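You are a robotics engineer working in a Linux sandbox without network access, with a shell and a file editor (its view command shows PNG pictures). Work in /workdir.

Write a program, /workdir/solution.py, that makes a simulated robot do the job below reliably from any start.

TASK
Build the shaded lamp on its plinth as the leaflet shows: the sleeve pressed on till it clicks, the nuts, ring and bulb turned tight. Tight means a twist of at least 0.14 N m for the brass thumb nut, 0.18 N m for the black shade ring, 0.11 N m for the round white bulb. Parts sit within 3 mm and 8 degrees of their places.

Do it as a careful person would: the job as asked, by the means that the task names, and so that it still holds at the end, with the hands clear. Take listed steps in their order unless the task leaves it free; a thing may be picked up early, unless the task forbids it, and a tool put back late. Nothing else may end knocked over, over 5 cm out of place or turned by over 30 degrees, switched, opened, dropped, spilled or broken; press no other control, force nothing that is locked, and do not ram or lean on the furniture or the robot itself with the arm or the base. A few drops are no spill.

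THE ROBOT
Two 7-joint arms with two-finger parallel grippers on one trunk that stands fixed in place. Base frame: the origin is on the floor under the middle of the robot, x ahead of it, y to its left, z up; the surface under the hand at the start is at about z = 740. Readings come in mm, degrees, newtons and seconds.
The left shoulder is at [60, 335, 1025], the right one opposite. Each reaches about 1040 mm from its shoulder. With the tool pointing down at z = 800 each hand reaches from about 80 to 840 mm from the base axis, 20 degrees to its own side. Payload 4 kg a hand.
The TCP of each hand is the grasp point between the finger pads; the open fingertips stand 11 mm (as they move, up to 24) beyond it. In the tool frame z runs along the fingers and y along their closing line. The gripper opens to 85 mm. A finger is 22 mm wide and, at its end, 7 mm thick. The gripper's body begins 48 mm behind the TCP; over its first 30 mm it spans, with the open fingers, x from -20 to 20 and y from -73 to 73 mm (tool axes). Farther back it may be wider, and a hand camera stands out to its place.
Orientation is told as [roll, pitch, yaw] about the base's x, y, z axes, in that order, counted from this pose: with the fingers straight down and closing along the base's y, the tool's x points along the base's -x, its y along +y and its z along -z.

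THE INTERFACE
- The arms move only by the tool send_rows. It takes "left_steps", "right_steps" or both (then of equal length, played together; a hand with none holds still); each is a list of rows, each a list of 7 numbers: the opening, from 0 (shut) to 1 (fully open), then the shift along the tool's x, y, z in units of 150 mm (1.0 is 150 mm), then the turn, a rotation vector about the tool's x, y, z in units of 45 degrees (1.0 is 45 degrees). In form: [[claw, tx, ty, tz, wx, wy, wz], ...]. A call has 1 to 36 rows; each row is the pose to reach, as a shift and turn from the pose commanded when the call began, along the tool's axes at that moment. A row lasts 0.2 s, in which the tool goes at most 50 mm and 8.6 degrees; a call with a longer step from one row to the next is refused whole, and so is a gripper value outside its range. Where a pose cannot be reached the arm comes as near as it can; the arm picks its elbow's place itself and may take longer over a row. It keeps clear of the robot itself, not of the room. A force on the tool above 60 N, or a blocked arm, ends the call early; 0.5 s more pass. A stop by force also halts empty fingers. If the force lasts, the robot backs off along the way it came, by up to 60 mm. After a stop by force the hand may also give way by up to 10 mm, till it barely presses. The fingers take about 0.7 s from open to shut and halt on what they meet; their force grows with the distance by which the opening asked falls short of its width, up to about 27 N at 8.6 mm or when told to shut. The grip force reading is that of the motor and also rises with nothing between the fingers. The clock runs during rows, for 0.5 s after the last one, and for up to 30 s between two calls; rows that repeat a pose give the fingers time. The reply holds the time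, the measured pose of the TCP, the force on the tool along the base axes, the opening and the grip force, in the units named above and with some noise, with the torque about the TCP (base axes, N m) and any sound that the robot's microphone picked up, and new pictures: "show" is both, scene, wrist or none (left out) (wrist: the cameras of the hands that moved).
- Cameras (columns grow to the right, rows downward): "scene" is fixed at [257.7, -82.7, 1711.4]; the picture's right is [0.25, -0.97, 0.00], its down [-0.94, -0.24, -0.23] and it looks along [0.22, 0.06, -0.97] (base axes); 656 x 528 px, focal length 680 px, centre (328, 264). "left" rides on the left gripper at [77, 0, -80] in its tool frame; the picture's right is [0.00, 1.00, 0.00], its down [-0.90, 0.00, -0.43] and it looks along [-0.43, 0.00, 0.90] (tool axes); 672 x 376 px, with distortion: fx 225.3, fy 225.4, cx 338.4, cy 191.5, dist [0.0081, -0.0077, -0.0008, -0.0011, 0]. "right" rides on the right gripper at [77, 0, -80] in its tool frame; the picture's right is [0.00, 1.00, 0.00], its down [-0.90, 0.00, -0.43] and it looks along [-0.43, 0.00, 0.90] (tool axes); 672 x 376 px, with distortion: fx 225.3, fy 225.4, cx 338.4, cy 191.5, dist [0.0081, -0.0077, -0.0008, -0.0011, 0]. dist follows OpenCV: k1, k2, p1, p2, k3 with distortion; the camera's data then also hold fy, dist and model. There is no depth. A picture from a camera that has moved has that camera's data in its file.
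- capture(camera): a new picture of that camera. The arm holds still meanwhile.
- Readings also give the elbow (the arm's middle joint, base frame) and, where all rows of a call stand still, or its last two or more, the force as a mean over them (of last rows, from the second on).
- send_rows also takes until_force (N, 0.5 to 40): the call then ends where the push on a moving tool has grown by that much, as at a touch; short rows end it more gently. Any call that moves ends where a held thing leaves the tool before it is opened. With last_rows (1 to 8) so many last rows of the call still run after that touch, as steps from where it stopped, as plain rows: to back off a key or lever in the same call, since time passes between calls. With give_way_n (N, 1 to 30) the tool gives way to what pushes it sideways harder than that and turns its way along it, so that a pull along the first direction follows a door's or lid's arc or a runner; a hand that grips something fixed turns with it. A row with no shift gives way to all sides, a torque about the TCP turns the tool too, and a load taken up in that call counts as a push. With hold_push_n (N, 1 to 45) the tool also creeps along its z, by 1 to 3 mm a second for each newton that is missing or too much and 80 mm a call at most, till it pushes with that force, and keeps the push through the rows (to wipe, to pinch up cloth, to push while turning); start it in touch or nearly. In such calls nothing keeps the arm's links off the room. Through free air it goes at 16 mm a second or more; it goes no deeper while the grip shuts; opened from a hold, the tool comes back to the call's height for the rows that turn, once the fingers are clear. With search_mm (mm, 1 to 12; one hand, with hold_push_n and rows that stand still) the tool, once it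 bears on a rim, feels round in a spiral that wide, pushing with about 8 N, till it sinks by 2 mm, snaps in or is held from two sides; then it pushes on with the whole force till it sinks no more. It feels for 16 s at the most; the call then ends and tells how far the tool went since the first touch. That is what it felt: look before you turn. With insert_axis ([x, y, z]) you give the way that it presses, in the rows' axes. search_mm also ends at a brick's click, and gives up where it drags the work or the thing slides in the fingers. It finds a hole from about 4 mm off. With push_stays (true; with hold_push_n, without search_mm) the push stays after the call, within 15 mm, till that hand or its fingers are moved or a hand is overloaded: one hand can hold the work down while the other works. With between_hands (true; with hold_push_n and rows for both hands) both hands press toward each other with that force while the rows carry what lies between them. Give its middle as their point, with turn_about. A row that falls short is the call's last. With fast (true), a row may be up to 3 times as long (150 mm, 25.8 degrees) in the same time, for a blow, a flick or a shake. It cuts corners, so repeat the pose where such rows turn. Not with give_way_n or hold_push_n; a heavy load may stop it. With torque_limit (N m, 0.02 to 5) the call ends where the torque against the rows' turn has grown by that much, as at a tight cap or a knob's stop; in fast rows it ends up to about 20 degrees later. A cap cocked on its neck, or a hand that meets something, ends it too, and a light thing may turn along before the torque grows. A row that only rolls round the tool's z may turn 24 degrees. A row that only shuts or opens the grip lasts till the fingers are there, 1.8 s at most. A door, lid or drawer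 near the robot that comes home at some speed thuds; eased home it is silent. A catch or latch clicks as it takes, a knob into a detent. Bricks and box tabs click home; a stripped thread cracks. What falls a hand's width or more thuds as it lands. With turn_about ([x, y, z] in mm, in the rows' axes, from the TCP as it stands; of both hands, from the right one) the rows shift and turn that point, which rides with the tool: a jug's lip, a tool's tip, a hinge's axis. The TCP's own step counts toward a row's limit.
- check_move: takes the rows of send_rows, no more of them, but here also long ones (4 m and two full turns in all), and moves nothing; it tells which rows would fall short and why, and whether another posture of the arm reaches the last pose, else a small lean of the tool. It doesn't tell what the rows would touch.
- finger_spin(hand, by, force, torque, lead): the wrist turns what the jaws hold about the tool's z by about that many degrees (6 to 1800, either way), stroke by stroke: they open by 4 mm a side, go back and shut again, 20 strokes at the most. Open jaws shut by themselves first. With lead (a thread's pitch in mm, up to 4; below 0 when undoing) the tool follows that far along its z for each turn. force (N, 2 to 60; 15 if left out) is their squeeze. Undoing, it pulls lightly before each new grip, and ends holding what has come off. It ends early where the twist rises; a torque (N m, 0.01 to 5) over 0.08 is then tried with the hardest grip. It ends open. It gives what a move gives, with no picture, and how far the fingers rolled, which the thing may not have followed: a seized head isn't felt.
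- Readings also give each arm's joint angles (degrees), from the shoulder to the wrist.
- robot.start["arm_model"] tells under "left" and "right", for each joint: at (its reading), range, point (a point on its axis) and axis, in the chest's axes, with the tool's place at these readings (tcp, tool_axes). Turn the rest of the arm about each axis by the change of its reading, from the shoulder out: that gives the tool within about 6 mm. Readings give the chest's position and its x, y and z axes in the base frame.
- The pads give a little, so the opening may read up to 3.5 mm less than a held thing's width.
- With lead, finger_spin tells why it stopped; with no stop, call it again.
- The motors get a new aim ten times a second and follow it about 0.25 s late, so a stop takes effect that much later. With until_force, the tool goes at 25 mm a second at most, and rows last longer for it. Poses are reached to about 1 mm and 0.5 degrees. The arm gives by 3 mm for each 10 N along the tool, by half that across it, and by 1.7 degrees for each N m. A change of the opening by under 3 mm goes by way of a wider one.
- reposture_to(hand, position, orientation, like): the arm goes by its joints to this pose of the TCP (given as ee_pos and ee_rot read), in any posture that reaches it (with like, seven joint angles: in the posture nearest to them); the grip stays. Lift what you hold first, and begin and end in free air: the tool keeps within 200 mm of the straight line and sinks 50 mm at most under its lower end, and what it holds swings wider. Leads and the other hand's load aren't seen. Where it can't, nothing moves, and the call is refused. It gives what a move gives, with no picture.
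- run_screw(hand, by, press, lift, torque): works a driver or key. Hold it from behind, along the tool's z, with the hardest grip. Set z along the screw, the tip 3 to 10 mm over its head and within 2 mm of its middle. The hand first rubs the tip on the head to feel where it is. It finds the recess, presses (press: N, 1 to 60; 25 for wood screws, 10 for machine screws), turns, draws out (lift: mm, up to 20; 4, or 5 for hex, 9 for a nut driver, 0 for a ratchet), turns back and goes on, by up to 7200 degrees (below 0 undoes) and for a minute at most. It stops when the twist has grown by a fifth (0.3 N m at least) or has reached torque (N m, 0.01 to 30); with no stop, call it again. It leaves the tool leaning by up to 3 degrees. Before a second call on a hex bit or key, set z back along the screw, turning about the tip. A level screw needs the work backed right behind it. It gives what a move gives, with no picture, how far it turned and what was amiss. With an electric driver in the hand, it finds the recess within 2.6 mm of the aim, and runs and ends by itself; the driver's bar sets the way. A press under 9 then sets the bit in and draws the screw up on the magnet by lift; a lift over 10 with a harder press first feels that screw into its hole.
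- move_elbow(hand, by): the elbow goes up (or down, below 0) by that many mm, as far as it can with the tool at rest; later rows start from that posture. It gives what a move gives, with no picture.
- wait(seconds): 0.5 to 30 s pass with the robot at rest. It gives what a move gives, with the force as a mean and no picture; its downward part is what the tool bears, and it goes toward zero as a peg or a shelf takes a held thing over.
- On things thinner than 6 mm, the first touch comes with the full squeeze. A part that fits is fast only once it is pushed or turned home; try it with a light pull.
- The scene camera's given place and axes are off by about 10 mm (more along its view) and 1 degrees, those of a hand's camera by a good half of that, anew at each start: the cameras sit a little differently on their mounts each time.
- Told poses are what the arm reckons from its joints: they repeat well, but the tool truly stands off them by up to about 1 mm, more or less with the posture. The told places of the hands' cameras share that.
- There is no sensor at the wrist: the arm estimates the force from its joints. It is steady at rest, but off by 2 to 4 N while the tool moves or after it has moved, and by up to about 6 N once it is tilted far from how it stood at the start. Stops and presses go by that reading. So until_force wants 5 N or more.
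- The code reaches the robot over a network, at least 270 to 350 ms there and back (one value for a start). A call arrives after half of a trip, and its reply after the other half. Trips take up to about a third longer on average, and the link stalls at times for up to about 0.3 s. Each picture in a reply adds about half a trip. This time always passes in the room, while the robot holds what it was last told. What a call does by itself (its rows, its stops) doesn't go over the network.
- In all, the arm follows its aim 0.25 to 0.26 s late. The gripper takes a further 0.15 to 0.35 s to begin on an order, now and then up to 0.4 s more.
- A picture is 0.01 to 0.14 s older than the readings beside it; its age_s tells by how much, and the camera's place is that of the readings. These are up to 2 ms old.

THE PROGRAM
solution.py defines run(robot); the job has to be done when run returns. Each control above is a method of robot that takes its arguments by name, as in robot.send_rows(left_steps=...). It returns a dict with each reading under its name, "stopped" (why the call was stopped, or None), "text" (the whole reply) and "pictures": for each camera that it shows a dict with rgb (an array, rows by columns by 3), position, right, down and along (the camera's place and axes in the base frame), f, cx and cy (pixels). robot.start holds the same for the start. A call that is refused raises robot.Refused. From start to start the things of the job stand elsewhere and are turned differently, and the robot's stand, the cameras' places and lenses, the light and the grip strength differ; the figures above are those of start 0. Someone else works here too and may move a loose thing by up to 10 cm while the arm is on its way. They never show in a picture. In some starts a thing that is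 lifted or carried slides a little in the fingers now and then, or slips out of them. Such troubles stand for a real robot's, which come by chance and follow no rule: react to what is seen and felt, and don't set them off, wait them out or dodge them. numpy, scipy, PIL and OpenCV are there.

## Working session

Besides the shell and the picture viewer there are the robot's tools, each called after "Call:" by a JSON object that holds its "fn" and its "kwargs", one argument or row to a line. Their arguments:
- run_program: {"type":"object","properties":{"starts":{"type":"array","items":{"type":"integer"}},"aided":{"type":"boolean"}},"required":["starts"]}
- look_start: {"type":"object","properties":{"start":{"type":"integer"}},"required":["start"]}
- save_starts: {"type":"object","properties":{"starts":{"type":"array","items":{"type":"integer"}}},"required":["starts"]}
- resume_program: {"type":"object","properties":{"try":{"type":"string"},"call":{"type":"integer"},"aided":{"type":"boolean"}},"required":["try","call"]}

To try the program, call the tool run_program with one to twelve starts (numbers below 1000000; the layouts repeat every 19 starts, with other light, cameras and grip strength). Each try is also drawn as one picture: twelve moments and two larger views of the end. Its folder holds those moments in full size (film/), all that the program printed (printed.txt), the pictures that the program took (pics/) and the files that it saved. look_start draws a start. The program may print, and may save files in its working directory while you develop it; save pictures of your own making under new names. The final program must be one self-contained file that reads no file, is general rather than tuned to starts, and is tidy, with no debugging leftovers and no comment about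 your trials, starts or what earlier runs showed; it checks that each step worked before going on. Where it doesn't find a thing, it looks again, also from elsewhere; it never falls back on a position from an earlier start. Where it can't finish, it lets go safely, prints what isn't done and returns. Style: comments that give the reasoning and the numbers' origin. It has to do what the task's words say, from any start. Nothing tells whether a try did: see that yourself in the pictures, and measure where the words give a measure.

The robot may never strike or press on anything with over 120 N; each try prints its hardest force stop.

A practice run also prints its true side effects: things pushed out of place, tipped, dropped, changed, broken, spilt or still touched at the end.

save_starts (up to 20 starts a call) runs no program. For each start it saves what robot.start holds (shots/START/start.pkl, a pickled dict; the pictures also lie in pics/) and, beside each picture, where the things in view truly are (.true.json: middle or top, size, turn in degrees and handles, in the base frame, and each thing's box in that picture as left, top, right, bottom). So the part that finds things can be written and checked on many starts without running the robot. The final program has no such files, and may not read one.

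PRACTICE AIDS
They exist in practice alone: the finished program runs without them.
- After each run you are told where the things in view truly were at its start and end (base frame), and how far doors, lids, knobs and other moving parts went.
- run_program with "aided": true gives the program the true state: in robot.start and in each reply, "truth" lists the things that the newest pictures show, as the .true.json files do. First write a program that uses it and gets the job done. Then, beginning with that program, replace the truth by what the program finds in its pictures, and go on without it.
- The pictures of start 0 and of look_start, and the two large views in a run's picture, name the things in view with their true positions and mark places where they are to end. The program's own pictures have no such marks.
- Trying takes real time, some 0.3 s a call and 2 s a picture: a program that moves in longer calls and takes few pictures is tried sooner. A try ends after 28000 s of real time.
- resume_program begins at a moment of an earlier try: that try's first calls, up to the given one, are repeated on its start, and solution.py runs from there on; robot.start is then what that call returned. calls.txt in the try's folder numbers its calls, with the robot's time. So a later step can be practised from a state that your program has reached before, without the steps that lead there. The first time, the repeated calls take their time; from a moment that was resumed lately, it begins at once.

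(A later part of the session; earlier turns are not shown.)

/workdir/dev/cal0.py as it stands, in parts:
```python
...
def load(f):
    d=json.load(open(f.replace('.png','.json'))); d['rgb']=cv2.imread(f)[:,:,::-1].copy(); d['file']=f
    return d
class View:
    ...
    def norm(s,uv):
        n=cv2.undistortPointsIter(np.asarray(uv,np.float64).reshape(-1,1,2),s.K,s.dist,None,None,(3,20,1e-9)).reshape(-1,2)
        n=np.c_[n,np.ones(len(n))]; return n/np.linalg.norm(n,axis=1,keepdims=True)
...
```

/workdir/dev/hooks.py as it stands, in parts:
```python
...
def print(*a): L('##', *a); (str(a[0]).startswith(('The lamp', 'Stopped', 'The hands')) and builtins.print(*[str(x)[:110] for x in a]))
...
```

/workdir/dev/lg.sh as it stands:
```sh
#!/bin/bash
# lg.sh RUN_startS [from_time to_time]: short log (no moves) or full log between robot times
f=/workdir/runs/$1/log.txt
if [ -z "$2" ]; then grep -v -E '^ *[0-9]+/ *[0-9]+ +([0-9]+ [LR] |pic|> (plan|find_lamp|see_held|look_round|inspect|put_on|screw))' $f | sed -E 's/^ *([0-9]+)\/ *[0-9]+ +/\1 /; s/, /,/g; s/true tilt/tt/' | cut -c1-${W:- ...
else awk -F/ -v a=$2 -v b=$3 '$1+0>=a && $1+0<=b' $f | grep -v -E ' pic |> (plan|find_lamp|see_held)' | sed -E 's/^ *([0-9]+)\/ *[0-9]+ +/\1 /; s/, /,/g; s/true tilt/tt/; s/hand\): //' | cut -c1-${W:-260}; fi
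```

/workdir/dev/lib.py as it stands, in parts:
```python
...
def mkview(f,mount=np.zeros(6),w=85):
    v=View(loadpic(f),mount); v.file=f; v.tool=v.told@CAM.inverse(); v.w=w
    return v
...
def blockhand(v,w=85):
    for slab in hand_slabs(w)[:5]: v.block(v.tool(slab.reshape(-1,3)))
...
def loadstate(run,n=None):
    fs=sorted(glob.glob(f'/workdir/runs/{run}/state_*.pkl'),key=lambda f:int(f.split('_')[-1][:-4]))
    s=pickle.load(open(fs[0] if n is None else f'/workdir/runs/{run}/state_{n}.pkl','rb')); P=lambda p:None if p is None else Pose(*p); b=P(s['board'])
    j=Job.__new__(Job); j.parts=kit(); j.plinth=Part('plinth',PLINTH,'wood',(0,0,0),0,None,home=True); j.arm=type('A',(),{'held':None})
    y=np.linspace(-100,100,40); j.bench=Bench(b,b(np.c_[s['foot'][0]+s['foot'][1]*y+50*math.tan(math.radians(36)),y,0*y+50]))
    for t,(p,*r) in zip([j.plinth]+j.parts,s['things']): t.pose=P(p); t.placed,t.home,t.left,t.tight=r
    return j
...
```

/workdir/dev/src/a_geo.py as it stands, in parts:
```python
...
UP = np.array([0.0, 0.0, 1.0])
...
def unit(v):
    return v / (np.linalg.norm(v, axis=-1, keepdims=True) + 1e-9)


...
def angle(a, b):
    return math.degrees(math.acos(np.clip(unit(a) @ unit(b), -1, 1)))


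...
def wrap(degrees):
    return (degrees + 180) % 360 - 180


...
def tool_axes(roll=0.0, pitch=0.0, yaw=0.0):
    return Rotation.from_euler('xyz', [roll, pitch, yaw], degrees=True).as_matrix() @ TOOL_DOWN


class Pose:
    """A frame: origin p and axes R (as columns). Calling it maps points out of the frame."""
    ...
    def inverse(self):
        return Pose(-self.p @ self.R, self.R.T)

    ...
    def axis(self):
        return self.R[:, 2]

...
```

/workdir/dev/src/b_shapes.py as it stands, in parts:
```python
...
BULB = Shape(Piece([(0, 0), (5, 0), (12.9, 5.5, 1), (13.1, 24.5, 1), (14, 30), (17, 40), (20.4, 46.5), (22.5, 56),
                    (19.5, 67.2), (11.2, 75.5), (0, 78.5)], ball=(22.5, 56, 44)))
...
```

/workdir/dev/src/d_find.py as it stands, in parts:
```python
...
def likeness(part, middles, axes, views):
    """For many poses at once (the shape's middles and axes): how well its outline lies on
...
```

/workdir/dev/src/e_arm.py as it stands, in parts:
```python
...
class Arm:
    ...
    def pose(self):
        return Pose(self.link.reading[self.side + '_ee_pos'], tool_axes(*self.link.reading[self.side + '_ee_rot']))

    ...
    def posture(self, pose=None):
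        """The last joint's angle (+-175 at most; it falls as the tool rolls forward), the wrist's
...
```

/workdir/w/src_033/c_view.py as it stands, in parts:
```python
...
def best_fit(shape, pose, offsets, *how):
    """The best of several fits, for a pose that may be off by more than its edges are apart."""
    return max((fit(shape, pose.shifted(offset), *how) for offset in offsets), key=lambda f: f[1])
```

```bash
cd /workdir; cat > w/j5.py <<'E'
exec(open('/workdir/dev/lib.py').read())
import re
rows=[]
for f in glob.glob('/workdir/runs/0[34][0-9]_start*/log.txt'):
    for l in open(f):
        m=re.match(r'\s*\d+/\s*\d+\s+\d+ ([LR]) \d+ \S* ?\[([^\]]*)\] \[([^\]]*)\] F.* j \[([^\]]*)\]',l)
        if m:
            j=[float(x) for x in m[4].split(',')]
            rows.append((m[1],eval(m[2]),eval(m[3]),j[-2],j[-1],f.split('/')[-2]))
print(len(rows))
def sw(side,pose):
    out=1 if side=='L' else -1; sh=np.array([60,335*out,1025])
    wrist=pose(-310*UP)-sh; reach=np.linalg.norm(wrist); line=wrist/reach; up=unit(UP-line*line[2])
    along=(421**2-314**2+reach**2)/(2*reach); across=math.sqrt(max(421**2-along**2,0))
    elbow=along*line+across*(0.91*up+0.42*out*np.cross(up,line)); fore=unit(wrist-elbow)
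    n=unit(np.cross(elbow,fore)); inw=np.cross(n,fore)
    return angle(fore,pose.axis),math.degrees(math.atan2(pose.axis@n,pose.axis@inw))*out,reach,pose.axis@inw
D=[]
seen=set()
for s,p,r,j6,j7,run in rows:
    key=(run,s,tuple(np.round(np.array(p)/20)),tuple(np.round(np.array(r)/10)))
    if key in seen: continue
    seen.add(key)
    D.append((*sw(s,Pose(p,tool_axes(*r))),j6,j7,run,s,p,r))
A=np.array([d[:6] for d in D])
for lo in range(-180,180,20):
    k=(A[:,1]>=lo)&(A[:,1]<lo+20)
    print(lo,k.sum(),(A[k,4]<0).sum(), len({d[6] for d,x in zip(D,k) if x}), len({d[6] for d,x in zip(D,k) if x and d[4]<0}))
first={}
for d in D:
    if d[4]<0: first.setdefault(d[6],d)
for d in first.values(): print(np.round(d[:6],1),d[6:])
E
python w/j5.py
```

```text
Traceback (most recent call last):
  File "/workdir/w/j5.py", line 8, in <module>
    j=[float(x) for x in m[4].split(',')]
       ~~~~~^^^
ValueError: could not convert string to float: ''
```

```bash
cd /workdir; sed -i 's/        if m:/        if m and m[4].count(",")>=1:/' w/j5.py; python w/j5.py
```

```text
17724
-180 1 1 1 1
-160 0 0 0 0
-140 0 0 0 0
-120 0 0 0 0
-100 0 0 0 0
-80 1 0 1 0
-60 2 0 2 0
-40 37 0 8 0
-20 102 4 22 1
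0 768 0 44 0
20 5656 7 44 2
40 299 1 44 1
60 178 1 26 1
80 93 4 24 2
100 94 15 21 10
120 51 38 15 10
140 30 20 8 6
160 13 7 3 1
[ 41.8 143.  383.2  -0.5 -35.   39. ] ('045_start189', 'L', (445.5, -143.6, 833.5), (-48.9, 0.1, 45.0))
[ 3.680e+01  1.034e+02  3.543e+02 -1.000e-01 -6.000e+00 -4.400e+01] ('045_start175', 'R', (241.7, 125.8, 817.5), (0.1, 30.3, -128.7))
[ 44.8 127.6 335.2  -0.4 -33.  106. ] ('031_start130', 'L', (568.4, 208.6, 810.8), (0.2, -39.9, -0.3))
[  47.  -177.9  282.3   -0.7  -61.   163. ] ('045_start178', 'R', (404.6, 42.0, 816.5), (-0.4, -50.6, 60.8))
[ 64.6  26.4 570.7   0.8 -65.  -62. ] ('033_start165', 'R', (480.7, 13.8, 883.0), (0.2, -0.1, -45.0))
[ 65.  -19.3 601.7   0.9 -76.  -42. ] ('031_start118', 'R', (354.2, 140.8, 797.7), (0.0, 45.0, -31.5))
[ 3.100e+01  1.001e+02  3.475e+02 -1.000e-01 -6.000e+00  4.300e+01] ('033_start156', 'R', (290.6, 85.4, 821.1), (25.9, -9.2, -20.7))
[ 49.3 133.  395.7  -0.5 -29.   29. ] ('031_start114', 'L', (493.6, -103.1, 817.1), (-49.0, -0.2, 59.9))
[ 41.6 142.9 384.1  -0.5 -35.   40. ] ('033_start170', 'L', (446.6, -144.3, 835.1), (-49.0, 0.0, 44.9))
[ 5.940e+01  1.107e+02  4.914e+02 -3.000e-01 -1.000e+00 -3.400e+01] ('032_start147', 'R', (609.9, 56.5, 818.6), (-0.3, 52.8, -179.2))
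[ 5.030e+01  1.126e+02  4.892e+02 -3.000e-01 -8.000e+00 -1.600e+01] ('045_start181', 'R', (668.2, -19.3, 816.6), (48.9, 0.1, -89.8))
[ 52.6 130.5 275.4  -0.5 -36.  121. ] ('032_start140', 'R', (407.0, -24.3, 821.7), (-0.2, -41.2, 27.1))
[ 64.6  26.3 570.8   0.8 -65.  -63. ] ('033_start159', 'R', (479.6, 14.3, 881.6), (0.0, 0.0, -44.9))
[ 57.1 126.8 294.8  -0.5 -53.  -11. ] ('033_start161', 'R', (491.1, -69.3, 873.8), (49.3, -0.1, -75.5))
[ 3.950e+01  1.083e+02  3.875e+02 -2.000e-01 -8.000e+00 -2.100e+01] ('045_start176', 'L', (574.3, 136.8, 818.6), (0.1, 35.5, 177.6))
```

```bash
cd /workdir; cat >> w/j5.py <<'E'
print()
np.set_printoptions(suppress=True)
class LK: reading={'left_ee_pos':[0,0,0],'left_ee_rot':[0,0,0],'right_ee_pos':[0,0,0],'right_ee_rot':[0,0,0]}
AR={'L':Arm(LK,'left'),'R':Arm(LK,'right')}
out=[]
for d in D:
    if abs(d[1])>95:
        roll=AR[d[7]].posture(Pose(d[8],tool_axes(*d[9])))[0]; o=1 if d[7]=='L' else -1
        out.append((round(d[1]),round(d[0]),round(d[2]),d[4],round(roll),-o*d[5],round(wrap(roll+o*d[5])),d[6][-7:]))
out.sort()
for x in out[::4]: print(x)
E
python w/j5.py | sed -n '/^$/,$p'; grep -h 'plan ' runs/045*/log.txt | grep -c picktilt
```

```text
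(-178, 47, 282, -61.0, 33, 163.0, -130, 'tart178')
(95, 71, 308, 38.0, -76, -80.0, 4, 'tart153')
(96, 67, 466, 76.0, 52, 51.0, 1, 'tart188')
(97, 67, 400, 26.0, -53, -53.0, 0, 'tart183')
(97, 70, 654, 36.0, -120, -82.0, -38, 'tart187')
(98, 66, 400, 36.0, -52, -55.0, 3, 'tart118')
(99, 66, 327, 23.0, -65, -77.0, 12, 'tart183')
(99, 68, 340, 37.0, -60, -67.0, 7, 'tart118')
(100, 64, 337, 51.0, -60, -63.0, 3, 'tart156')
(100, 68, 323, 63.0, 112, 111.0, 1, 'tart175')
(100, 70, 380, 65.0, 22, 21.0, 1, 'tart147')
(102, 64, 484, 73.0, 52, 50.0, 2, 'tart188')
(103, 70, 388, 25.0, 23, 12.0, 11, 'tart147')
(104, 67, 339, 38.0, -66, -76.0, 10, 'tart118')
(105, 58, 427, 22.0, -43, -56.0, 13, 'tart178')
(105, 66, 414, 22.0, 14, 1.0, 13, 'tart147')
(106, 72, 321, 66.0, 14, 12.0, 2, 'tart147')
(108, 40, 387, -8.0, 123, 21.0, 102, 'tart176')
(109, 58, 454, 33.0, 47, 58.0, -11, 'tart116')
(109, 59, 453, 41.0, 48, 56.0, -8, 'tart173')
(110, 69, 357, 83.0, 22, 27.0, -5, 'tart140')
(111, 58, 382, 43.0, -48, -56.0, 8, 'tart163')
(111, 60, 377, 34.0, -52, -67.0, 15, 'tart174')
(113, 61, 317, 54.0, -59, -63.0, 4, 'tart130')
(114, 57, 361, 76.0, 33, 42.0, -9, 'tart175')
(114, 66, 341, 60.0, -65, -69.0, 4, 'tart130')
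(115, 60, 327, 36.0, -55, -73.0, 18, 'tart187')
(115, 62, 307, 34.0, -58, -82.0, 24, 'tart178')
(116, 58, 326, 44.0, -55, -65.0, 10, 'tart163')
(118, 51, 328, -23.0, 36, 173.0, -137, 'tart156')
(119, 55, 354, -42.0, -49, -23.0, -26, 'tart161')
(119, 71, 300, 84.0, 15, 21.0, -6, 'tart140')
(120, 70, 253, 63.0, -74, -79.0, 5, 'tart130')
(121, 54, 307, -24.0, 33, 155.0, -122, 'tart140')
(122, 62, 261, 50.0, -63, -74.0, 11, 'tart163')
(125, 19, 314, -16.0, 68, 140.0, -72, 'tart178')
(126, 42, 469, -19.0, 38, -90.0, 128, 'tart189')
(127, 44, 336, -32.0, -42, -106.0, 64, 'tart130')
(128, 45, 335, -33.0, -42, -106.0, 64, 'tart130')
(130, 53, 275, -36.0, 32, 121.0, -89, 'tart140')
(131, 50, 398, 40.0, 50, 65.0, -15, 'tart173')
(133, 58, 283, 73.0, 26, 39.0, -13, 'tart175')
(136, 43, 422, -28.0, 46, -38.0, 84, 'tart189')
(137, 42, 317, -32.0, -42, -137.0, 95, 'tart130')
(139, 49, 298, -36.0, 58, 164.0, -106, 'tart178')
(142, 42, 351, -34.0, -40, -135.0, 95, 'tart130')
(143, 42, 397, -31.0, 48, -56.0, 104, 'tart176')
(146, 47, 270, -39.0, 35, 157.0, -122, 'tart140')
(149, 44, 298, -43.0, 60, 159.0, -99, 'tart178')
(156, 35, 316, -38.0, 64, 175.0, -111, 'tart178')
(156, 57, 271, -52.0, 30, 159.0, -129, 'tart178')
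(158, 38, 298, 40.0, -53, -47.0, -6, 'tart165')
(161, 40, 318, 42.0, -54, -46.0, -8, 'tart165')
(168, 35, 291, 34.0, -53, -60.0, 7, 'tart159')
(170, 53, 312, -57.0, 32, 159.0, -127, 'tart178')
(177, 10, 374, -118.0, 123, 176.0, -53, 'tart178')
259
```

```bash
cd /workdir; W=250 dev/lg.sh 045_start188 808 833 | cut -c1-230; grep -h -A6 "! put_on stopped.*left the tool" runs/045*/log.txt | grep -v '##' | cut -c1-200 | head -60; grep -h -B2 "! put_on stopped.*left the tool" runs/045*/log.txt | cut -c1-200 | grep -E ' [LR] '
```

```text
810 428 L 14 f9 [235.6,-139.8,773.9] [-13.8,13.6,135.3] F [-1.1,0.9,0.9] Tz 0.09 w 74.1 0.1 j [60,-89]  
813 429 L 1  [235.7,-139.9,774.4] [-13.8,13.6,135.7] F [-1.7,0.4,0.4] Tz 0.04 w 55.2 22.6 j [60,-90]  
813 > put_on shade ring
817 430 L 15  [434.4,-103.3,872.4] [-0.3,-0.2,-166.2] F [-1.4,-0.2,-0.7] Tz -0.05 w 0.3 0.6 j [71,-88] row 15 (left the held thing left the tool; cmd is now the measured one 
817 ! put_on stopped in row 15 (left the held thing left the tool; the commanded pose is now the measured one
817 ## The shade ring is not on yet: stopped in row 15 (left the held thing left the tool; the commanded pose is now the measured one.
817 > recover
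817 > straighten
818 431 L 6  [434.2,-103.8,873.8] [-0.1,-0.1,-166.3] F [-1.4,1.2,1.2] Tz -0.07 w 0.0 18.3 j [71,-88] row 1 (left the held thing left the tool; cmd is now the measured one 
818 ! straighten stopped in row 1 (left the held thing left the tool; the commanded pose is now the measured one
818 ! recover stopped in row 1 (left the held thing left the tool; the commanded pose is now the measured one
818 ## The shade ring is not on yet: stopped in row 1 (left the held thing left the tool; the commanded pose is now the measured one.
818 > recover
818 > straighten
820 432 L 6  [434.3,-104.0,999.5] [-0.2,-0.2,-166.3] F [-0.2,0.1,-1.1] Tz 0.14 w 0.0 18.0 j [88,-82]  
832 433 L reposture_to  [400.2,259.9,1060.1] [0.2,8.1,25.1] F [-0.5,0.4,-0.9] Tz 0.13 w 0.0 18.8 j [84,139]  
832 === mount shade ring at call 433
832 > pick_up shade ring
832 < plan left final True lean 0 grasp [0.0,0.0,26.2] open 73 picktilt 0 posture [-84.2,67.5,599.6] -> [424.9,-39.6,807.4] tilt 0 posture [-82.1,56.1,536.3]
 369/ 746  ! put_on stopped in row 15 (right hand): the held thing left the tool; the commanded pose is now the measured one
 369/ 746  > recover
 369/ 746  > straighten
 371/ 749    177 R 7  [353.5, 22.9, 1000.0] [0.4, 0.0, -114.8] F [-1.8, -0.3, 0.6] Tz 0.04 w 0.0 29.5 j [72, 1]  
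 379/ 756    178 R reposture_to  [399.8, -260.1, 1059.8] [0.0, 8.1, -25.0] F [0.1, 1.7, -0.6] Tz 0.11 w 0.0 28.9 j [83, 139]  
 379/ 756 === mount thumb nut at call 178
--
 115/ 273  ! put_on stopped in row 12 (left hand): the held thing left the tool; the commanded pose is now the measured one
 115/ 273  > recover
 115/ 273  > straighten
 118/ 275    49 L 8  [435.6, 176.2, 1000.5] [-0.3, 0.1, 129.9] F [-1.8, -3.1, -0.7] Tz -0.07 w 0.0 19.7 j [67, 26]  
 118/ 275       off [0.0, 2.3, 0.5]
 124/ 281    50 L reposture_to  [400.1, 259.9, 1059.6] [0.2, 8.2, 24.8] F [-1.0, -0.5, -0.7] Tz -0.1 w 0.0 20.1 j [84, 140]  
--
 773/1386  ! put_on stopped in row 9 (right hand): the held thing left the tool; the commanded pose is now the measured one
 773/1386  > recover
 773/1386  > straighten
 775/1388    371 R 8  [349.1, 241.4, 999.3] [-0.2, -0.3, 149.9] F [-1.9, 1.6, -0.4] Tz -0.19 w 0.0 19.8 j [94, -98]  
 775/1388       off [-1.8, 0.4, -0.7]
 788/1400    372 R reposture_to  [400.0, -260.2, 1061.1] [-0.2, 7.9, -25.0] F [-0.1, 2.4, -1.3] Tz -0.16 w 0.0 20.3 j [84, 139]  
--
 483/ 883  ! put_on stopped in row 7 (left hand): the held thing left the tool; the commanded pose is now the measured one
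 483/ 883  > recover
 483/ 883  > straighten
 486/ 885    220 L 8  [438.8, -8.7, 999.7] [-0.1, 0.0, 52.5] F [-1.0, -0.3, 0.5] Tz -0.13 w 0.0 21.7 j [76, 74]  
 490/ 889    221 L reposture_to  [399.6, 259.9, 1060.4] [0.1, 7.9, 24.9] F [-0.9, -1.2, 1.7] Tz -0.09 w 0.0 21.7 j [83, 140]  
 490/ 889 === mount thumb nut at call 221
--
 787/1334  ! put_on stopped in row 9 (right hand): the held thing left the tool; the commanded pose is now the measured one
 787/1334  > recover
 787/1334  > straighten
 789/1336    434 R 6  [338.2, -18.2, 999.7] [48.8, -0.1, -77.8] F [-0.5, 2.2, -1.0] Tz -0.3 w 0.0 31.2 j [62, -38]  
 799/1345    435 R reposture_to  [399.7, -260.1, 1059.7] [0.1, 7.8, -25.1] F [1.3, 1.2, 0.7] Tz -0.15 w 0.0 31.4 j [83, 139]  
 799/1345 === mount shade at call 435
--
 838/1493  ! put_on stopped in row 1 (right hand): the held thing left the tool; the commanded pose is now the measured one
 838/1493  > recover
 838/1493  > straighten
 840/1495    432 R 6  [524.9, 11.4, 1000.1] [-0.1, 0.0, -91.6] F [0.4, 0.2, -1.4] Tz 0.28 w 0.0 21.3 j [84, 42]  
 845/1501    433 R reposture_to  [400.5, -260.0, 1060.4] [0.1, 7.7, -25.1] F [2.0, 0.0, -0.9] Tz 0.15 w 0.0 21.9 j [83, 140]  
 845/1501 === mount shade ring at call 433
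--
 817/1470  ! put_on stopped in row 15 (left hand): the held thing left the tool; the commanded pose is now the measured one
 817/1470  > recover
 817/1470  > straighten
 818/1471    431 L 6  [434.2, -103.8, 873.8] [-0.1, -0.1, -166.3] F [-1.4, 1.2, 1.2] Tz -0.07 w 0.0 18.3 j [71, -88] row 1 (left hand): the held thing left the tool; cmd is now the measured one 
 818/1471  ! straighten stopped in row 1 (left hand): the held thing left the tool; the commanded pose is now the measured one
 818/1471  ! recover stopped in row 1 (left hand): the held thing left the tool; the commanded pose is now the measured one
 369/ 746    176 R 16  [354.4, 22.7, 836.1] [0.5, -0.1, -114.7] F [0.3, -0.1, 0.3] Tz -0.05 w 0.0 29.8 j [48, -7] row 15 (right hand): the held thing left the tool; cmd is now the measured one 
 115/ 273    48 L 16  [435.6, 173.9, 813.8] [-0.2, 0.1, 129.6] F [-0.2, -2.2, -0.3] Tz -0.01 w 0.0 19.9 j [35, 25] row 12 (left hand): the held thing left the tool; cmd is now the measured one 
 773/1386    370 R 15  [350.9, 241.0, 819.3] [-0.2, -0.2, 149.7] F [-0.6, 0.2, 0.5] Tz -0.14 w 0.0 20.3 j [67, -102] row 9 (right hand): the held thing left the tool; cmd is now the measured one 
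 483/ 883    219 L 8  [439.1, -7.9, 809.1] [-0.1, 0.0, 52.4] F [0.1, 2.1, 3.4] Tz -0.02 w 0.0 21.8 j [48, 68] row 7 (left hand): the held thing left the tool; cmd is now the measured one 
 787/1334    433 R 9  [338.9, -17.2, 873.1] [48.8, -0.2, -77.7] F [0.1, 1.3, 0.0] Tz -0.24 w 0.0 32.3 j [75, -70] row 9 (right hand): the held thing left the tool; cmd is now the measured one 
 836/1492    430 R 1  [525.6, 10.4, 859.1] [-0.1, -0.1, -91.6] F [-0.9, 0.6, 1.7] Tz 0.25 w 54.0 24.7 j [64, 39]  
 838/1493    431 R 8 f6 [525.2, 11.4, 859.4] [-0.1, -0.1, -91.6] F [0.5, -0.3, -0.3] Tz 0.12 w 0.0 22.1 j [64, 39] row 1 (right hand): the held thing left the tool; cmd is now the measured one 
 817/1470    430 L 15  [434.4, -103.3, 872.4] [-0.3, -0.2, -166.2] F [-1.4, -0.2, -0.7] Tz -0.05 w 0.3 0.6 j [71, -88] row 15 (left hand): the held thing left the tool; cmd is now the measured one 
```

```bash
cd /workdir; cat > w/absent.py <<'E'
exec(open('/workdir/dev/lib.py').read())
import re
for run in sorted(os.path.basename(d) for d in glob.glob('/workdir/runs/045_*'))[int(sys.argv[1])::2]:
    calls=[l.split() for l in open(f'/workdir/runs/{run}/calls.txt')]; caps=[int(c[0]) for c in calls if c and c[-1]=='capture']
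    pics=[f for f in sorted(glob.glob(f'/workdir/runs/{run}/pics/*.png'),key=lambda f:int(os.path.basename(f).split('_')[0])) if not os.path.basename(f).startswith('000')]
    out=[]
    seen=set()
    for f in sorted(glob.glob(f'/workdir/runs/{run}/state_*.pkl'),key=lambda f:int(f.split('_')[-1][:-4])):
        n=int(f.split('_')[-1][:-4]); j=loadstate(run,n); s=pickle.load(open(f,'rb'))
        k=sum(p.home for p in j.parts)
        if k==0 or k in seen: continue
        seen.add(k)
        V=[]
        for i in [i for i,c in enumerate(caps) if c<=n][-3:]:
            side=pics[i][:-4].split('_')[-1]; m,mat=s['arms'][side=='right'][:2]; v=mkview(pics[i],m); v.mat=mat; blockhand(v,60); V.append(v)
        r=[]
        for part in (j.parts[k-1],j.parts[k]):
            was=part.home; part.home=False
            seat,lamp=j.seat(part),j.lamp(); travel=part.thread.length if part.thread else 3; tilt=0.01 if part.shape is BULB else 3
            pose,share,_=best_fit(part.shape,seat,np.outer((0,travel/2,travel),UP),V,(1.5,1.5,3),(tilt,tilt,0.5),3,lamp)
            off=seat.inverse()@pose; sc,ins,bes=np.ravel(likeness(part,pose(part.shape.middle)[None],pose.R[None],V))
            ok=not(share<0.25 or math.hypot(*off.p[:2])>3.5 or off.tilt>10)
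            r.append(f'{part.name[-6:]:6s} {"Y" if ok else "n"} sh {share:.2f} z {off.p[2]:4.1f} in {ins:.2f} sc {sc:.2f}'); part.home=was
        print(k,run[-3:],' || '.join(r))
E
(python w/absent.py 0 > w/ab0.txt &) ; python w/absent.py 1 > w/ab1.txt; sleep 5; cat w/ab0.txt w/ab1.txt | sort -n
```

```text
1 172 holder Y sh 0.61 z -0.3 in 0.67 sc 1.04 || mb nut n sh 0.17 z -1.4 in 0.00 sc 0.01
1 173 holder Y sh 0.61 z -0.7 in 0.74 sc 1.05 || mb nut n sh 0.07 z  4.4 in 0.00 sc 0.07
1 174 holder Y sh 0.64 z  0.3 in 0.74 sc 1.05 || mb nut n sh 0.08 z  5.1 in 0.00 sc 0.08
1 175 holder Y sh 0.63 z -0.5 in 0.71 sc 1.04 || mb nut n sh 0.07 z  5.0 in 0.00 sc 0.07
1 176 holder Y sh 0.60 z -0.3 in 0.74 sc 1.02 || mb nut n sh 0.06 z  5.0 in 0.00 sc 0.10
1 178 holder Y sh 0.59 z -0.6 in 0.75 sc 1.06 || mb nut n sh 0.14 z  5.8 in 0.00 sc -0.05
1 179 holder Y sh 0.61 z -1.5 in 0.69 sc 1.02 || mb nut n sh 0.15 z -0.8 in 0.00 sc 0.04
1 181 holder Y sh 0.61 z -0.4 in 0.75 sc 1.04 || mb nut n sh 0.08 z  6.7 in 0.00 sc 0.07
1 183 holder Y sh 0.61 z -0.8 in 0.72 sc 1.03 || mb nut n sh 0.09 z  0.7 in 0.00 sc 0.05
1 187 holder Y sh 0.62 z -0.4 in 0.72 sc 1.03 || mb nut n sh 0.08 z  3.4 in 0.00 sc 0.09
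1 188 holder Y sh 0.59 z -0.4 in 0.64 sc 1.01 || mb nut n sh 0.14 z -0.0 in 0.00 sc 0.05
1 189 holder Y sh 0.58 z -0.2 in 0.65 sc 1.02 || mb nut n sh 0.17 z -1.1 in 0.00 sc 0.01
2 172 mb nut Y sh 0.74 z -0.4 in 0.67 sc 1.11 || mb nut n sh 0.10 z  0.1 in 0.00 sc 0.03
2 173 mb nut Y sh 0.72 z -0.8 in 0.66 sc 1.08 || mb nut n sh 0.11 z  2.1 in 0.00 sc -0.03
2 174 mb nut Y sh 0.73 z  0.5 in 0.66 sc 1.09 || mb nut n sh 0.23 z  3.2 in 0.14 sc 0.04
2 175 mb nut Y sh 0.71 z  0.3 in 0.62 sc 1.05 || mb nut n sh 0.11 z  3.1 in 0.00 sc -0.02
2 176 mb nut Y sh 0.69 z -0.2 in 0.61 sc 1.05 || mb nut n sh 0.16 z  2.7 in 0.00 sc -0.07
2 178 mb nut Y sh 0.71 z -0.4 in 0.63 sc 1.05 || mb nut n sh 0.10 z  2.1 in 0.00 sc 0.06
2 179 mb nut Y sh 0.77 z -0.6 in 0.60 sc 1.07 || mb nut n sh 0.15 z  2.8 in 0.00 sc -0.06
2 181 mb nut Y sh 0.71 z -0.3 in 0.68 sc 1.06 || mb nut n sh 0.11 z  3.8 in 0.00 sc -0.08
2 183 mb nut Y sh 0.67 z -0.7 in 0.71 sc 1.00 || mb nut n sh 0.14 z  4.0 in 0.00 sc 0.07
2 187 mb nut Y sh 0.72 z  0.1 in 0.62 sc 1.06 || mb nut n sh 0.13 z  4.7 in 0.00 sc 0.06
2 188 mb nut Y sh 0.72 z  0.0 in 0.66 sc 1.10 || mb nut n sh 0.12 z  2.0 in 0.00 sc 0.07
2 189 mb nut Y sh 0.70 z  0.6 in 0.62 sc 1.06 || mb nut n sh 0.09 z -0.3 in 0.00 sc 0.04
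3 173 mb nut Y sh 0.70 z -0.4 in 0.73 sc 1.06 || insert n sh 0.25 z  2.8 in 0.47 sc 0.40
3 174 mb nut Y sh 0.73 z  0.6 in 0.71 sc 1.09 || insert Y sh 0.26 z  2.9 in 0.57 sc 0.43
3 175 mb nut Y sh 0.75 z  0.5 in 0.68 sc 1.06 || insert Y sh 0.27 z  0.4 in 0.45 sc 0.45
3 176 mb nut Y sh 0.65 z -0.0 in 0.67 sc 1.01 || insert Y sh 0.25 z  0.6 in 0.54 sc 0.44
3 178 mb nut Y sh 0.67 z  1.4 in 0.69 sc 1.06 || insert Y sh 0.26 z -2.4 in 0.41 sc 0.47
3 179 mb nut Y sh 0.71 z -1.5 in 0.55 sc 0.94 || insert n sh 0.22 z  4.2 in 0.42 sc 0.34
3 181 mb nut Y sh 0.71 z  0.8 in 0.56 sc 0.95 || insert n sh 0.20 z -0.5 in 0.53 sc 0.31
3 183 mb nut Y sh 0.69 z -0.7 in 0.71 sc 1.11 || insert n sh 0.21 z -0.5 in 0.53 sc 0.29
3 187 mb nut Y sh 0.73 z -0.4 in 0.70 sc 1.10 || insert n sh 0.18 z  2.1 in 0.50 sc 0.26
3 188 mb nut Y sh 0.69 z  0.1 in 0.64 sc 1.04 || insert n sh 0.22 z  0.0 in 0.49 sc 0.27
3 189 mb nut Y sh 0.70 z  0.2 in 0.65 sc 1.03 || insert n sh 0.18 z  2.3 in 0.57 sc 0.23
4 173 insert Y sh 0.70 z  0.9 in 0.72 sc 0.75 || sleeve n sh 0.21 z -0.3 in 0.16 sc 0.12
4 174 insert Y sh 0.70 z  1.0 in 0.82 sc 0.72 || sleeve n sh 0.24 z -0.7 in 0.10 sc 0.12
4 175 insert Y sh 0.65 z  1.5 in 0.78 sc 0.81 || sleeve n sh 0.20 z -1.2 in 0.12 sc 0.07
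4 176 insert Y sh 0.57 z  0.5 in 0.84 sc 0.77 || sleeve n sh 0.17 z -0.4 in 0.03 sc 0.12
4 178 insert Y sh 0.65 z  0.7 in 0.77 sc 0.83 || sleeve n sh 0.20 z -0.3 in 0.12 sc 0.08
4 179 insert Y sh 0.74 z  1.5 in 0.69 sc 0.83 || sleeve n sh 0.22 z -0.4 in 0.17 sc 0.13
4 181 insert Y sh 0.62 z  0.9 in 0.85 sc 0.74 || sleeve n sh 0.17 z  0.4 in 0.06 sc 0.08
4 183 insert Y sh 0.56 z  1.1 in 0.84 sc 0.75 || sleeve n sh 0.19 z -1.1 in 0.07 sc 0.12
4 187 insert Y sh 0.59 z  0.3 in 0.78 sc 0.77 || sleeve n sh 0.19 z -1.3 in 0.03 sc 0.10
4 188 insert Y sh 0.59 z  1.4 in 0.74 sc 0.76 || sleeve n sh 0.18 z -0.2 in 0.07 sc 0.12
4 189 insert Y sh 0.68 z  1.4 in 0.74 sc 0.76 || sleeve n sh 0.24 z -0.0 in 0.09 sc 0.10
5 173 sleeve Y sh 0.58 z  0.2 in 0.86 sc 0.90 || shade  n sh 0.21 z  1.0 in 0.13 sc 0.09
5 174 sleeve Y sh 0.60 z  0.6 in 0.74 sc 0.95 || shade  Y sh 0.27 z -0.2 in 0.10 sc 0.20
5 175 sleeve Y sh 0.60 z  0.6 in 0.81 sc 0.88 || shade  n sh 0.24 z  1.5 in 0.23 sc 0.15
5 176 sleeve Y sh 0.56 z  0.1 in 0.70 sc 1.04 || shade  n sh 0.23 z  0.5 in 0.07 sc 0.19
5 178 sleeve Y sh 0.56 z  0.0 in 0.82 sc 0.88 || shade  n sh 0.21 z -0.0 in 0.14 sc 0.10
5 179 sleeve Y sh 0.61 z  0.3 in 0.80 sc 0.93 || shade  Y sh 0.27 z -0.6 in 0.13 sc 0.16
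5 181 sleeve Y sh 0.56 z  0.3 in 0.83 sc 0.92 || shade  n sh 0.21 z  2.3 in 0.20 sc 0.15
5 183 sleeve Y sh 0.53 z  0.6 in 0.71 sc 0.99 || shade  n sh 0.22 z -0.1 in 0.09 sc 0.17
5 187 sleeve Y sh 0.56 z -0.3 in 0.74 sc 1.03 || shade  n sh 0.24 z -0.9 in 0.13 sc 0.21
5 188 sleeve Y sh 0.56 z  1.1 in 0.73 sc 1.00 || shade  n sh 0.22 z -0.1 in 0.10 sc 0.20
5 189 sleeve Y sh 0.60 z  0.5 in 0.81 sc 0.94 || shade  n sh 0.23 z  0.7 in 0.24 sc 0.14
6 173 shade  Y sh 0.82 z  0.5 in 0.68 sc 0.70 || e ring Y sh 0.32 z  7.1 in 0.29 sc 0.47
6 174 shade  Y sh 0.86 z -1.4 in 0.69 sc 0.72 || e ring Y sh 0.35 z  5.3 in 0.27 sc 0.50
6 175 shade  Y sh 0.86 z  0.1 in 0.63 sc 0.77 || e ring Y sh 0.36 z  6.7 in 0.30 sc 0.50
6 176 shade  Y sh 0.85 z  0.2 in 0.73 sc 0.79 || e ring Y sh 0.31 z  6.6 in 0.26 sc 0.49
6 178 shade  Y sh 0.90 z -0.3 in 0.67 sc 0.73 || e ring Y sh 0.29 z  5.9 in 0.26 sc 0.49
6 179 shade  Y sh 0.87 z  0.3 in 0.73 sc 0.79 || e ring Y sh 0.34 z  6.9 in 0.26 sc 0.47
6 181 shade  Y sh 0.86 z  0.4 in 0.72 sc 0.80 || e ring Y sh 0.33 z  7.1 in 0.27 sc 0.52
6 183 shade  Y sh 0.86 z  0.0 in 0.64 sc 0.74 || e ring Y sh 0.30 z  6.5 in 0.27 sc 0.50
6 187 shade  Y sh 0.87 z -0.8 in 0.73 sc 0.75 || e ring Y sh 0.33 z  5.8 in 0.26 sc 0.48
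6 188 shade  Y sh 0.85 z -0.6 in 0.68 sc 0.78 || e ring Y sh 0.29 z  6.0 in 0.29 sc 0.49
6 189 shade  Y sh 0.83 z  0.2 in 0.70 sc 0.76 || e ring Y sh 0.32 z  7.1 in 0.27 sc 0.48
7 173 e ring Y sh 0.60 z  0.6 in 0.77 sc 0.91 || bulb   n sh 0.18 z  4.5 in 0.20 sc 0.13
7 174 e ring Y sh 0.66 z -0.9 in 0.62 sc 0.86 || bulb   n sh 0.18 z -0.4 in 0.45 sc 0.37
7 175 e ring Y sh 0.59 z -0.2 in 0.67 sc 0.82 || bulb   n sh 0.23 z  3.4 in 0.38 sc 0.35
7 176 e ring Y sh 0.60 z  0.3 in 0.66 sc 0.89 || bulb   n sh 0.22 z  3.4 in 0.44 sc 0.33
7 178 e ring Y sh 0.58 z -0.3 in 0.82 sc 0.94 || bulb   n sh 0.20 z -1.2 in 0.47 sc 0.21
7 179 e ring Y sh 0.61 z  0.6 in 0.76 sc 0.93 || bulb   n sh 0.21 z -1.0 in 0.38 sc 0.30
7 181 e ring Y sh 0.61 z  0.5 in 0.73 sc 0.93 || bulb   n sh 0.19 z  5.0 in 0.32 sc 0.21
7 183 e ring Y sh 0.52 z -0.4 in 0.77 sc 0.89 || bulb   n sh 0.23 z  3.6 in 0.37 sc 0.28
7 189 e ring Y sh 0.63 z  0.3 in 0.71 sc 0.94 || bulb   n sh 0.22 z  5.1 in 0.22 sc 0.19
```

```bash
cd /workdir; python - <<'E'
import re,glob,collections
D=collections.defaultdict(list)
for f in glob.glob('runs/04[0-9]_*/log.txt')+glob.glob('runs/033_*/log.txt'):
    name=None
    for l in open(f):
        m=re.search(r'> inspect (.*)',l)
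        if m: name=m[1].strip()
        m=re.search(r'< inspect left (\S+) shares (\[.*?\])',l)
        if m and m[1]!='None': D[name].append(max(eval(m[2])))
for k,v in D.items(): print(k,len(v),sorted(v)[:8])
E
cat > w/absent2.py <<'E'
exec(open('/workdir/dev/lib.py').read())
for st in (173,174,175,176,179,181,183,189):
    run=f'045_start{st}'
    pics=[f for f in sorted(glob.glob(f'/workdir/runs/{run}/pics/*.png'),key=lambda f:int(os.path.basename(f).split('_')[0])) if not os.path.basename(f).startswith('000')]
    f=sorted(glob.glob(f'/workdir/runs/{run}/state_*.pkl'),key=lambda f:int(f.split('_')[-1][:-4]))[-1]
    n=int(f.split('_')[-1][:-4]); j=loadstate(run,n); s=pickle.load(open(f,'rb')); V=[]
    for p in pics[-3:]:
        side=p[:-4].split('_')[-1]; m,mat=s['arms'][side=='right'][:2]; v=mkview(p,m); v.mat=mat; blockhand(v,60); V.append(v)
    part=j.parts[-1]; seat,lamp=j.seat(part),j.lamp()
    pose,share,_=best_fit(part.shape,seat,np.outer((0,4.5,9),UP),V,(1.5,1.5,3),(.01,.01,0.5),3,lamp)
    print(st,round(share,2),np.ravel(likeness(part,pose(part.shape.middle)[None],pose.R[None],V)).round(2),(seat.inverse()@pose).p.round(1))
E
python w/absent2.py; W=200 dev/lg.sh 045_start172 | grep -E 'locate|!' | tail -32 | cut -c1-130
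```

```text
holder 24 [0.52, 0.55, 0.56, 0.57, 0.58, 0.58, 0.58, 0.58]
thumb nut 102 [0.48, 0.53, 0.53, 0.54, 0.54, 0.56, 0.56, 0.56]
insert 21 [0.53, 0.53, 0.54, 0.55, 0.57, 0.59, 0.6, 0.61]
sleeve 21 [0.51, 0.51, 0.53, 0.53, 0.55, 0.55, 0.55, 0.55]
shade 21 [0.64, 0.64, 0.71, 0.74, 0.76, 0.78, 0.78, 0.8]
shade ring 45 [0.46, 0.47, 0.49, 0.49, 0.49, 0.49, 0.5, 0.52]
bulb 72 [0.39, 0.43, 0.49, 0.51, 0.52, 0.54, 0.55, 0.56]
173 0.79 [0.74 0.79 0.39] [ 1.1 -0.5  0.9]
174 0.72 [0.67 0.85 0.48] [-0.8  0.3 -1.1]
175 0.74 [0.68 0.86 0.44] [0.1 1.  0.4]
176 0.71 [0.66 0.85 0.49] [ 0.9 -0.7  1.1]
179 0.72 [0.68 0.81 0.49] [0.3 0.1 0.7]
181 0.72 [0.72 0.75 0.32] [-0.1 -0.1  0.4]
183 0.77 [0.76 0.78 0.32] [-1.  -0.4  0.6]
189 0.72 [0.66 0.8  0.48] [1.2 0.8 0.4]
54 locate shade (120,192) [425.1,-235.2,762.7] tilt 0 | err [0.1,-0.2,-0.3] tt 0 17.9s
54 locate holder (120,192) [449.8,144.9,758.5] tilt 0 | err [-0.2,-0.1,-0.5] tt 0 19.8s
54 locate bulb (120,192) [254.7,-270.9,791.2] tilt 0 | err [-0.3,0.1,0.2] tt 0 14.4s
54 locate shade ring (120,192) [304.0,-119.6,758.4] tilt 0 | err [-0.0,0.4,0.4] tt 0 12.3s
54 locate sleeve (120,192) [328.7,14.9,771.5] tilt 0 | err [-0.3,-0.1,-0.5] tt 0 10.0s
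54 locate insert (120,192) [449.8,-141.8,761.9] tilt 0 | err [-0.2,0.2,0.9] tt 0 8.4s
54 locate thumb nut (120,192) [223.7,87.6,746.5] tilt 0 | err [-0.3,-0.4,0.5] tt 0 5.6s
54 locate thumb nut (120,192) [255.8,23.9,757.9] tilt 0 | err [-0.2,-0.1,-0.1] tt 0 3.5s
94 locate holder (87,87) [449.7,145.9,758.2] tilt 0 | err [-0.3,0.9,-0.8] tt 0 1.9s
137 locate thumb nut (87,87) [223.5,88.3,745.4] tilt 0 | err [-0.5,0.3,-0.6] tt 0 1.3s
356 locate thumb nut (87,87) [255.8,23.9,757.9] tilt 0 | err [-0.2,-0.1,-0.1] tt 0 2.5s
369 ! put_on stopped in row 15 (right hand): the held thing left the tool; the commanded pose is now the measured one
388 locate thumb nut (87,87) NONE 0.4s
409 locate thumb nut (120,192) NONE 0.6s
435 locate thumb nut (120,192) NONE 0.7s
461 locate thumb nut (120,192) NONE 1.3s
487 locate thumb nut (120,192) NONE 1.0s
487 ! pick_up the thumb nut is not to be seen
521 locate thumb nut (120,192) NONE 0.4s
546 locate thumb nut (120,192) NONE 0.5s
573 locate thumb nut (120,192) NONE 0.6s
601 locate thumb nut (120,192) NONE 0.9s
601 ! pick_up the thumb nut is not to be seen
635 locate thumb nut (120,192) NONE 0.4s
662 locate thumb nut (120,192) NONE 0.5s
690 locate thumb nut (120,192) NONE 0.7s
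716 locate thumb nut (120,192) NONE 0.9s
716 ! pick_up the thumb nut is not to be seen
```

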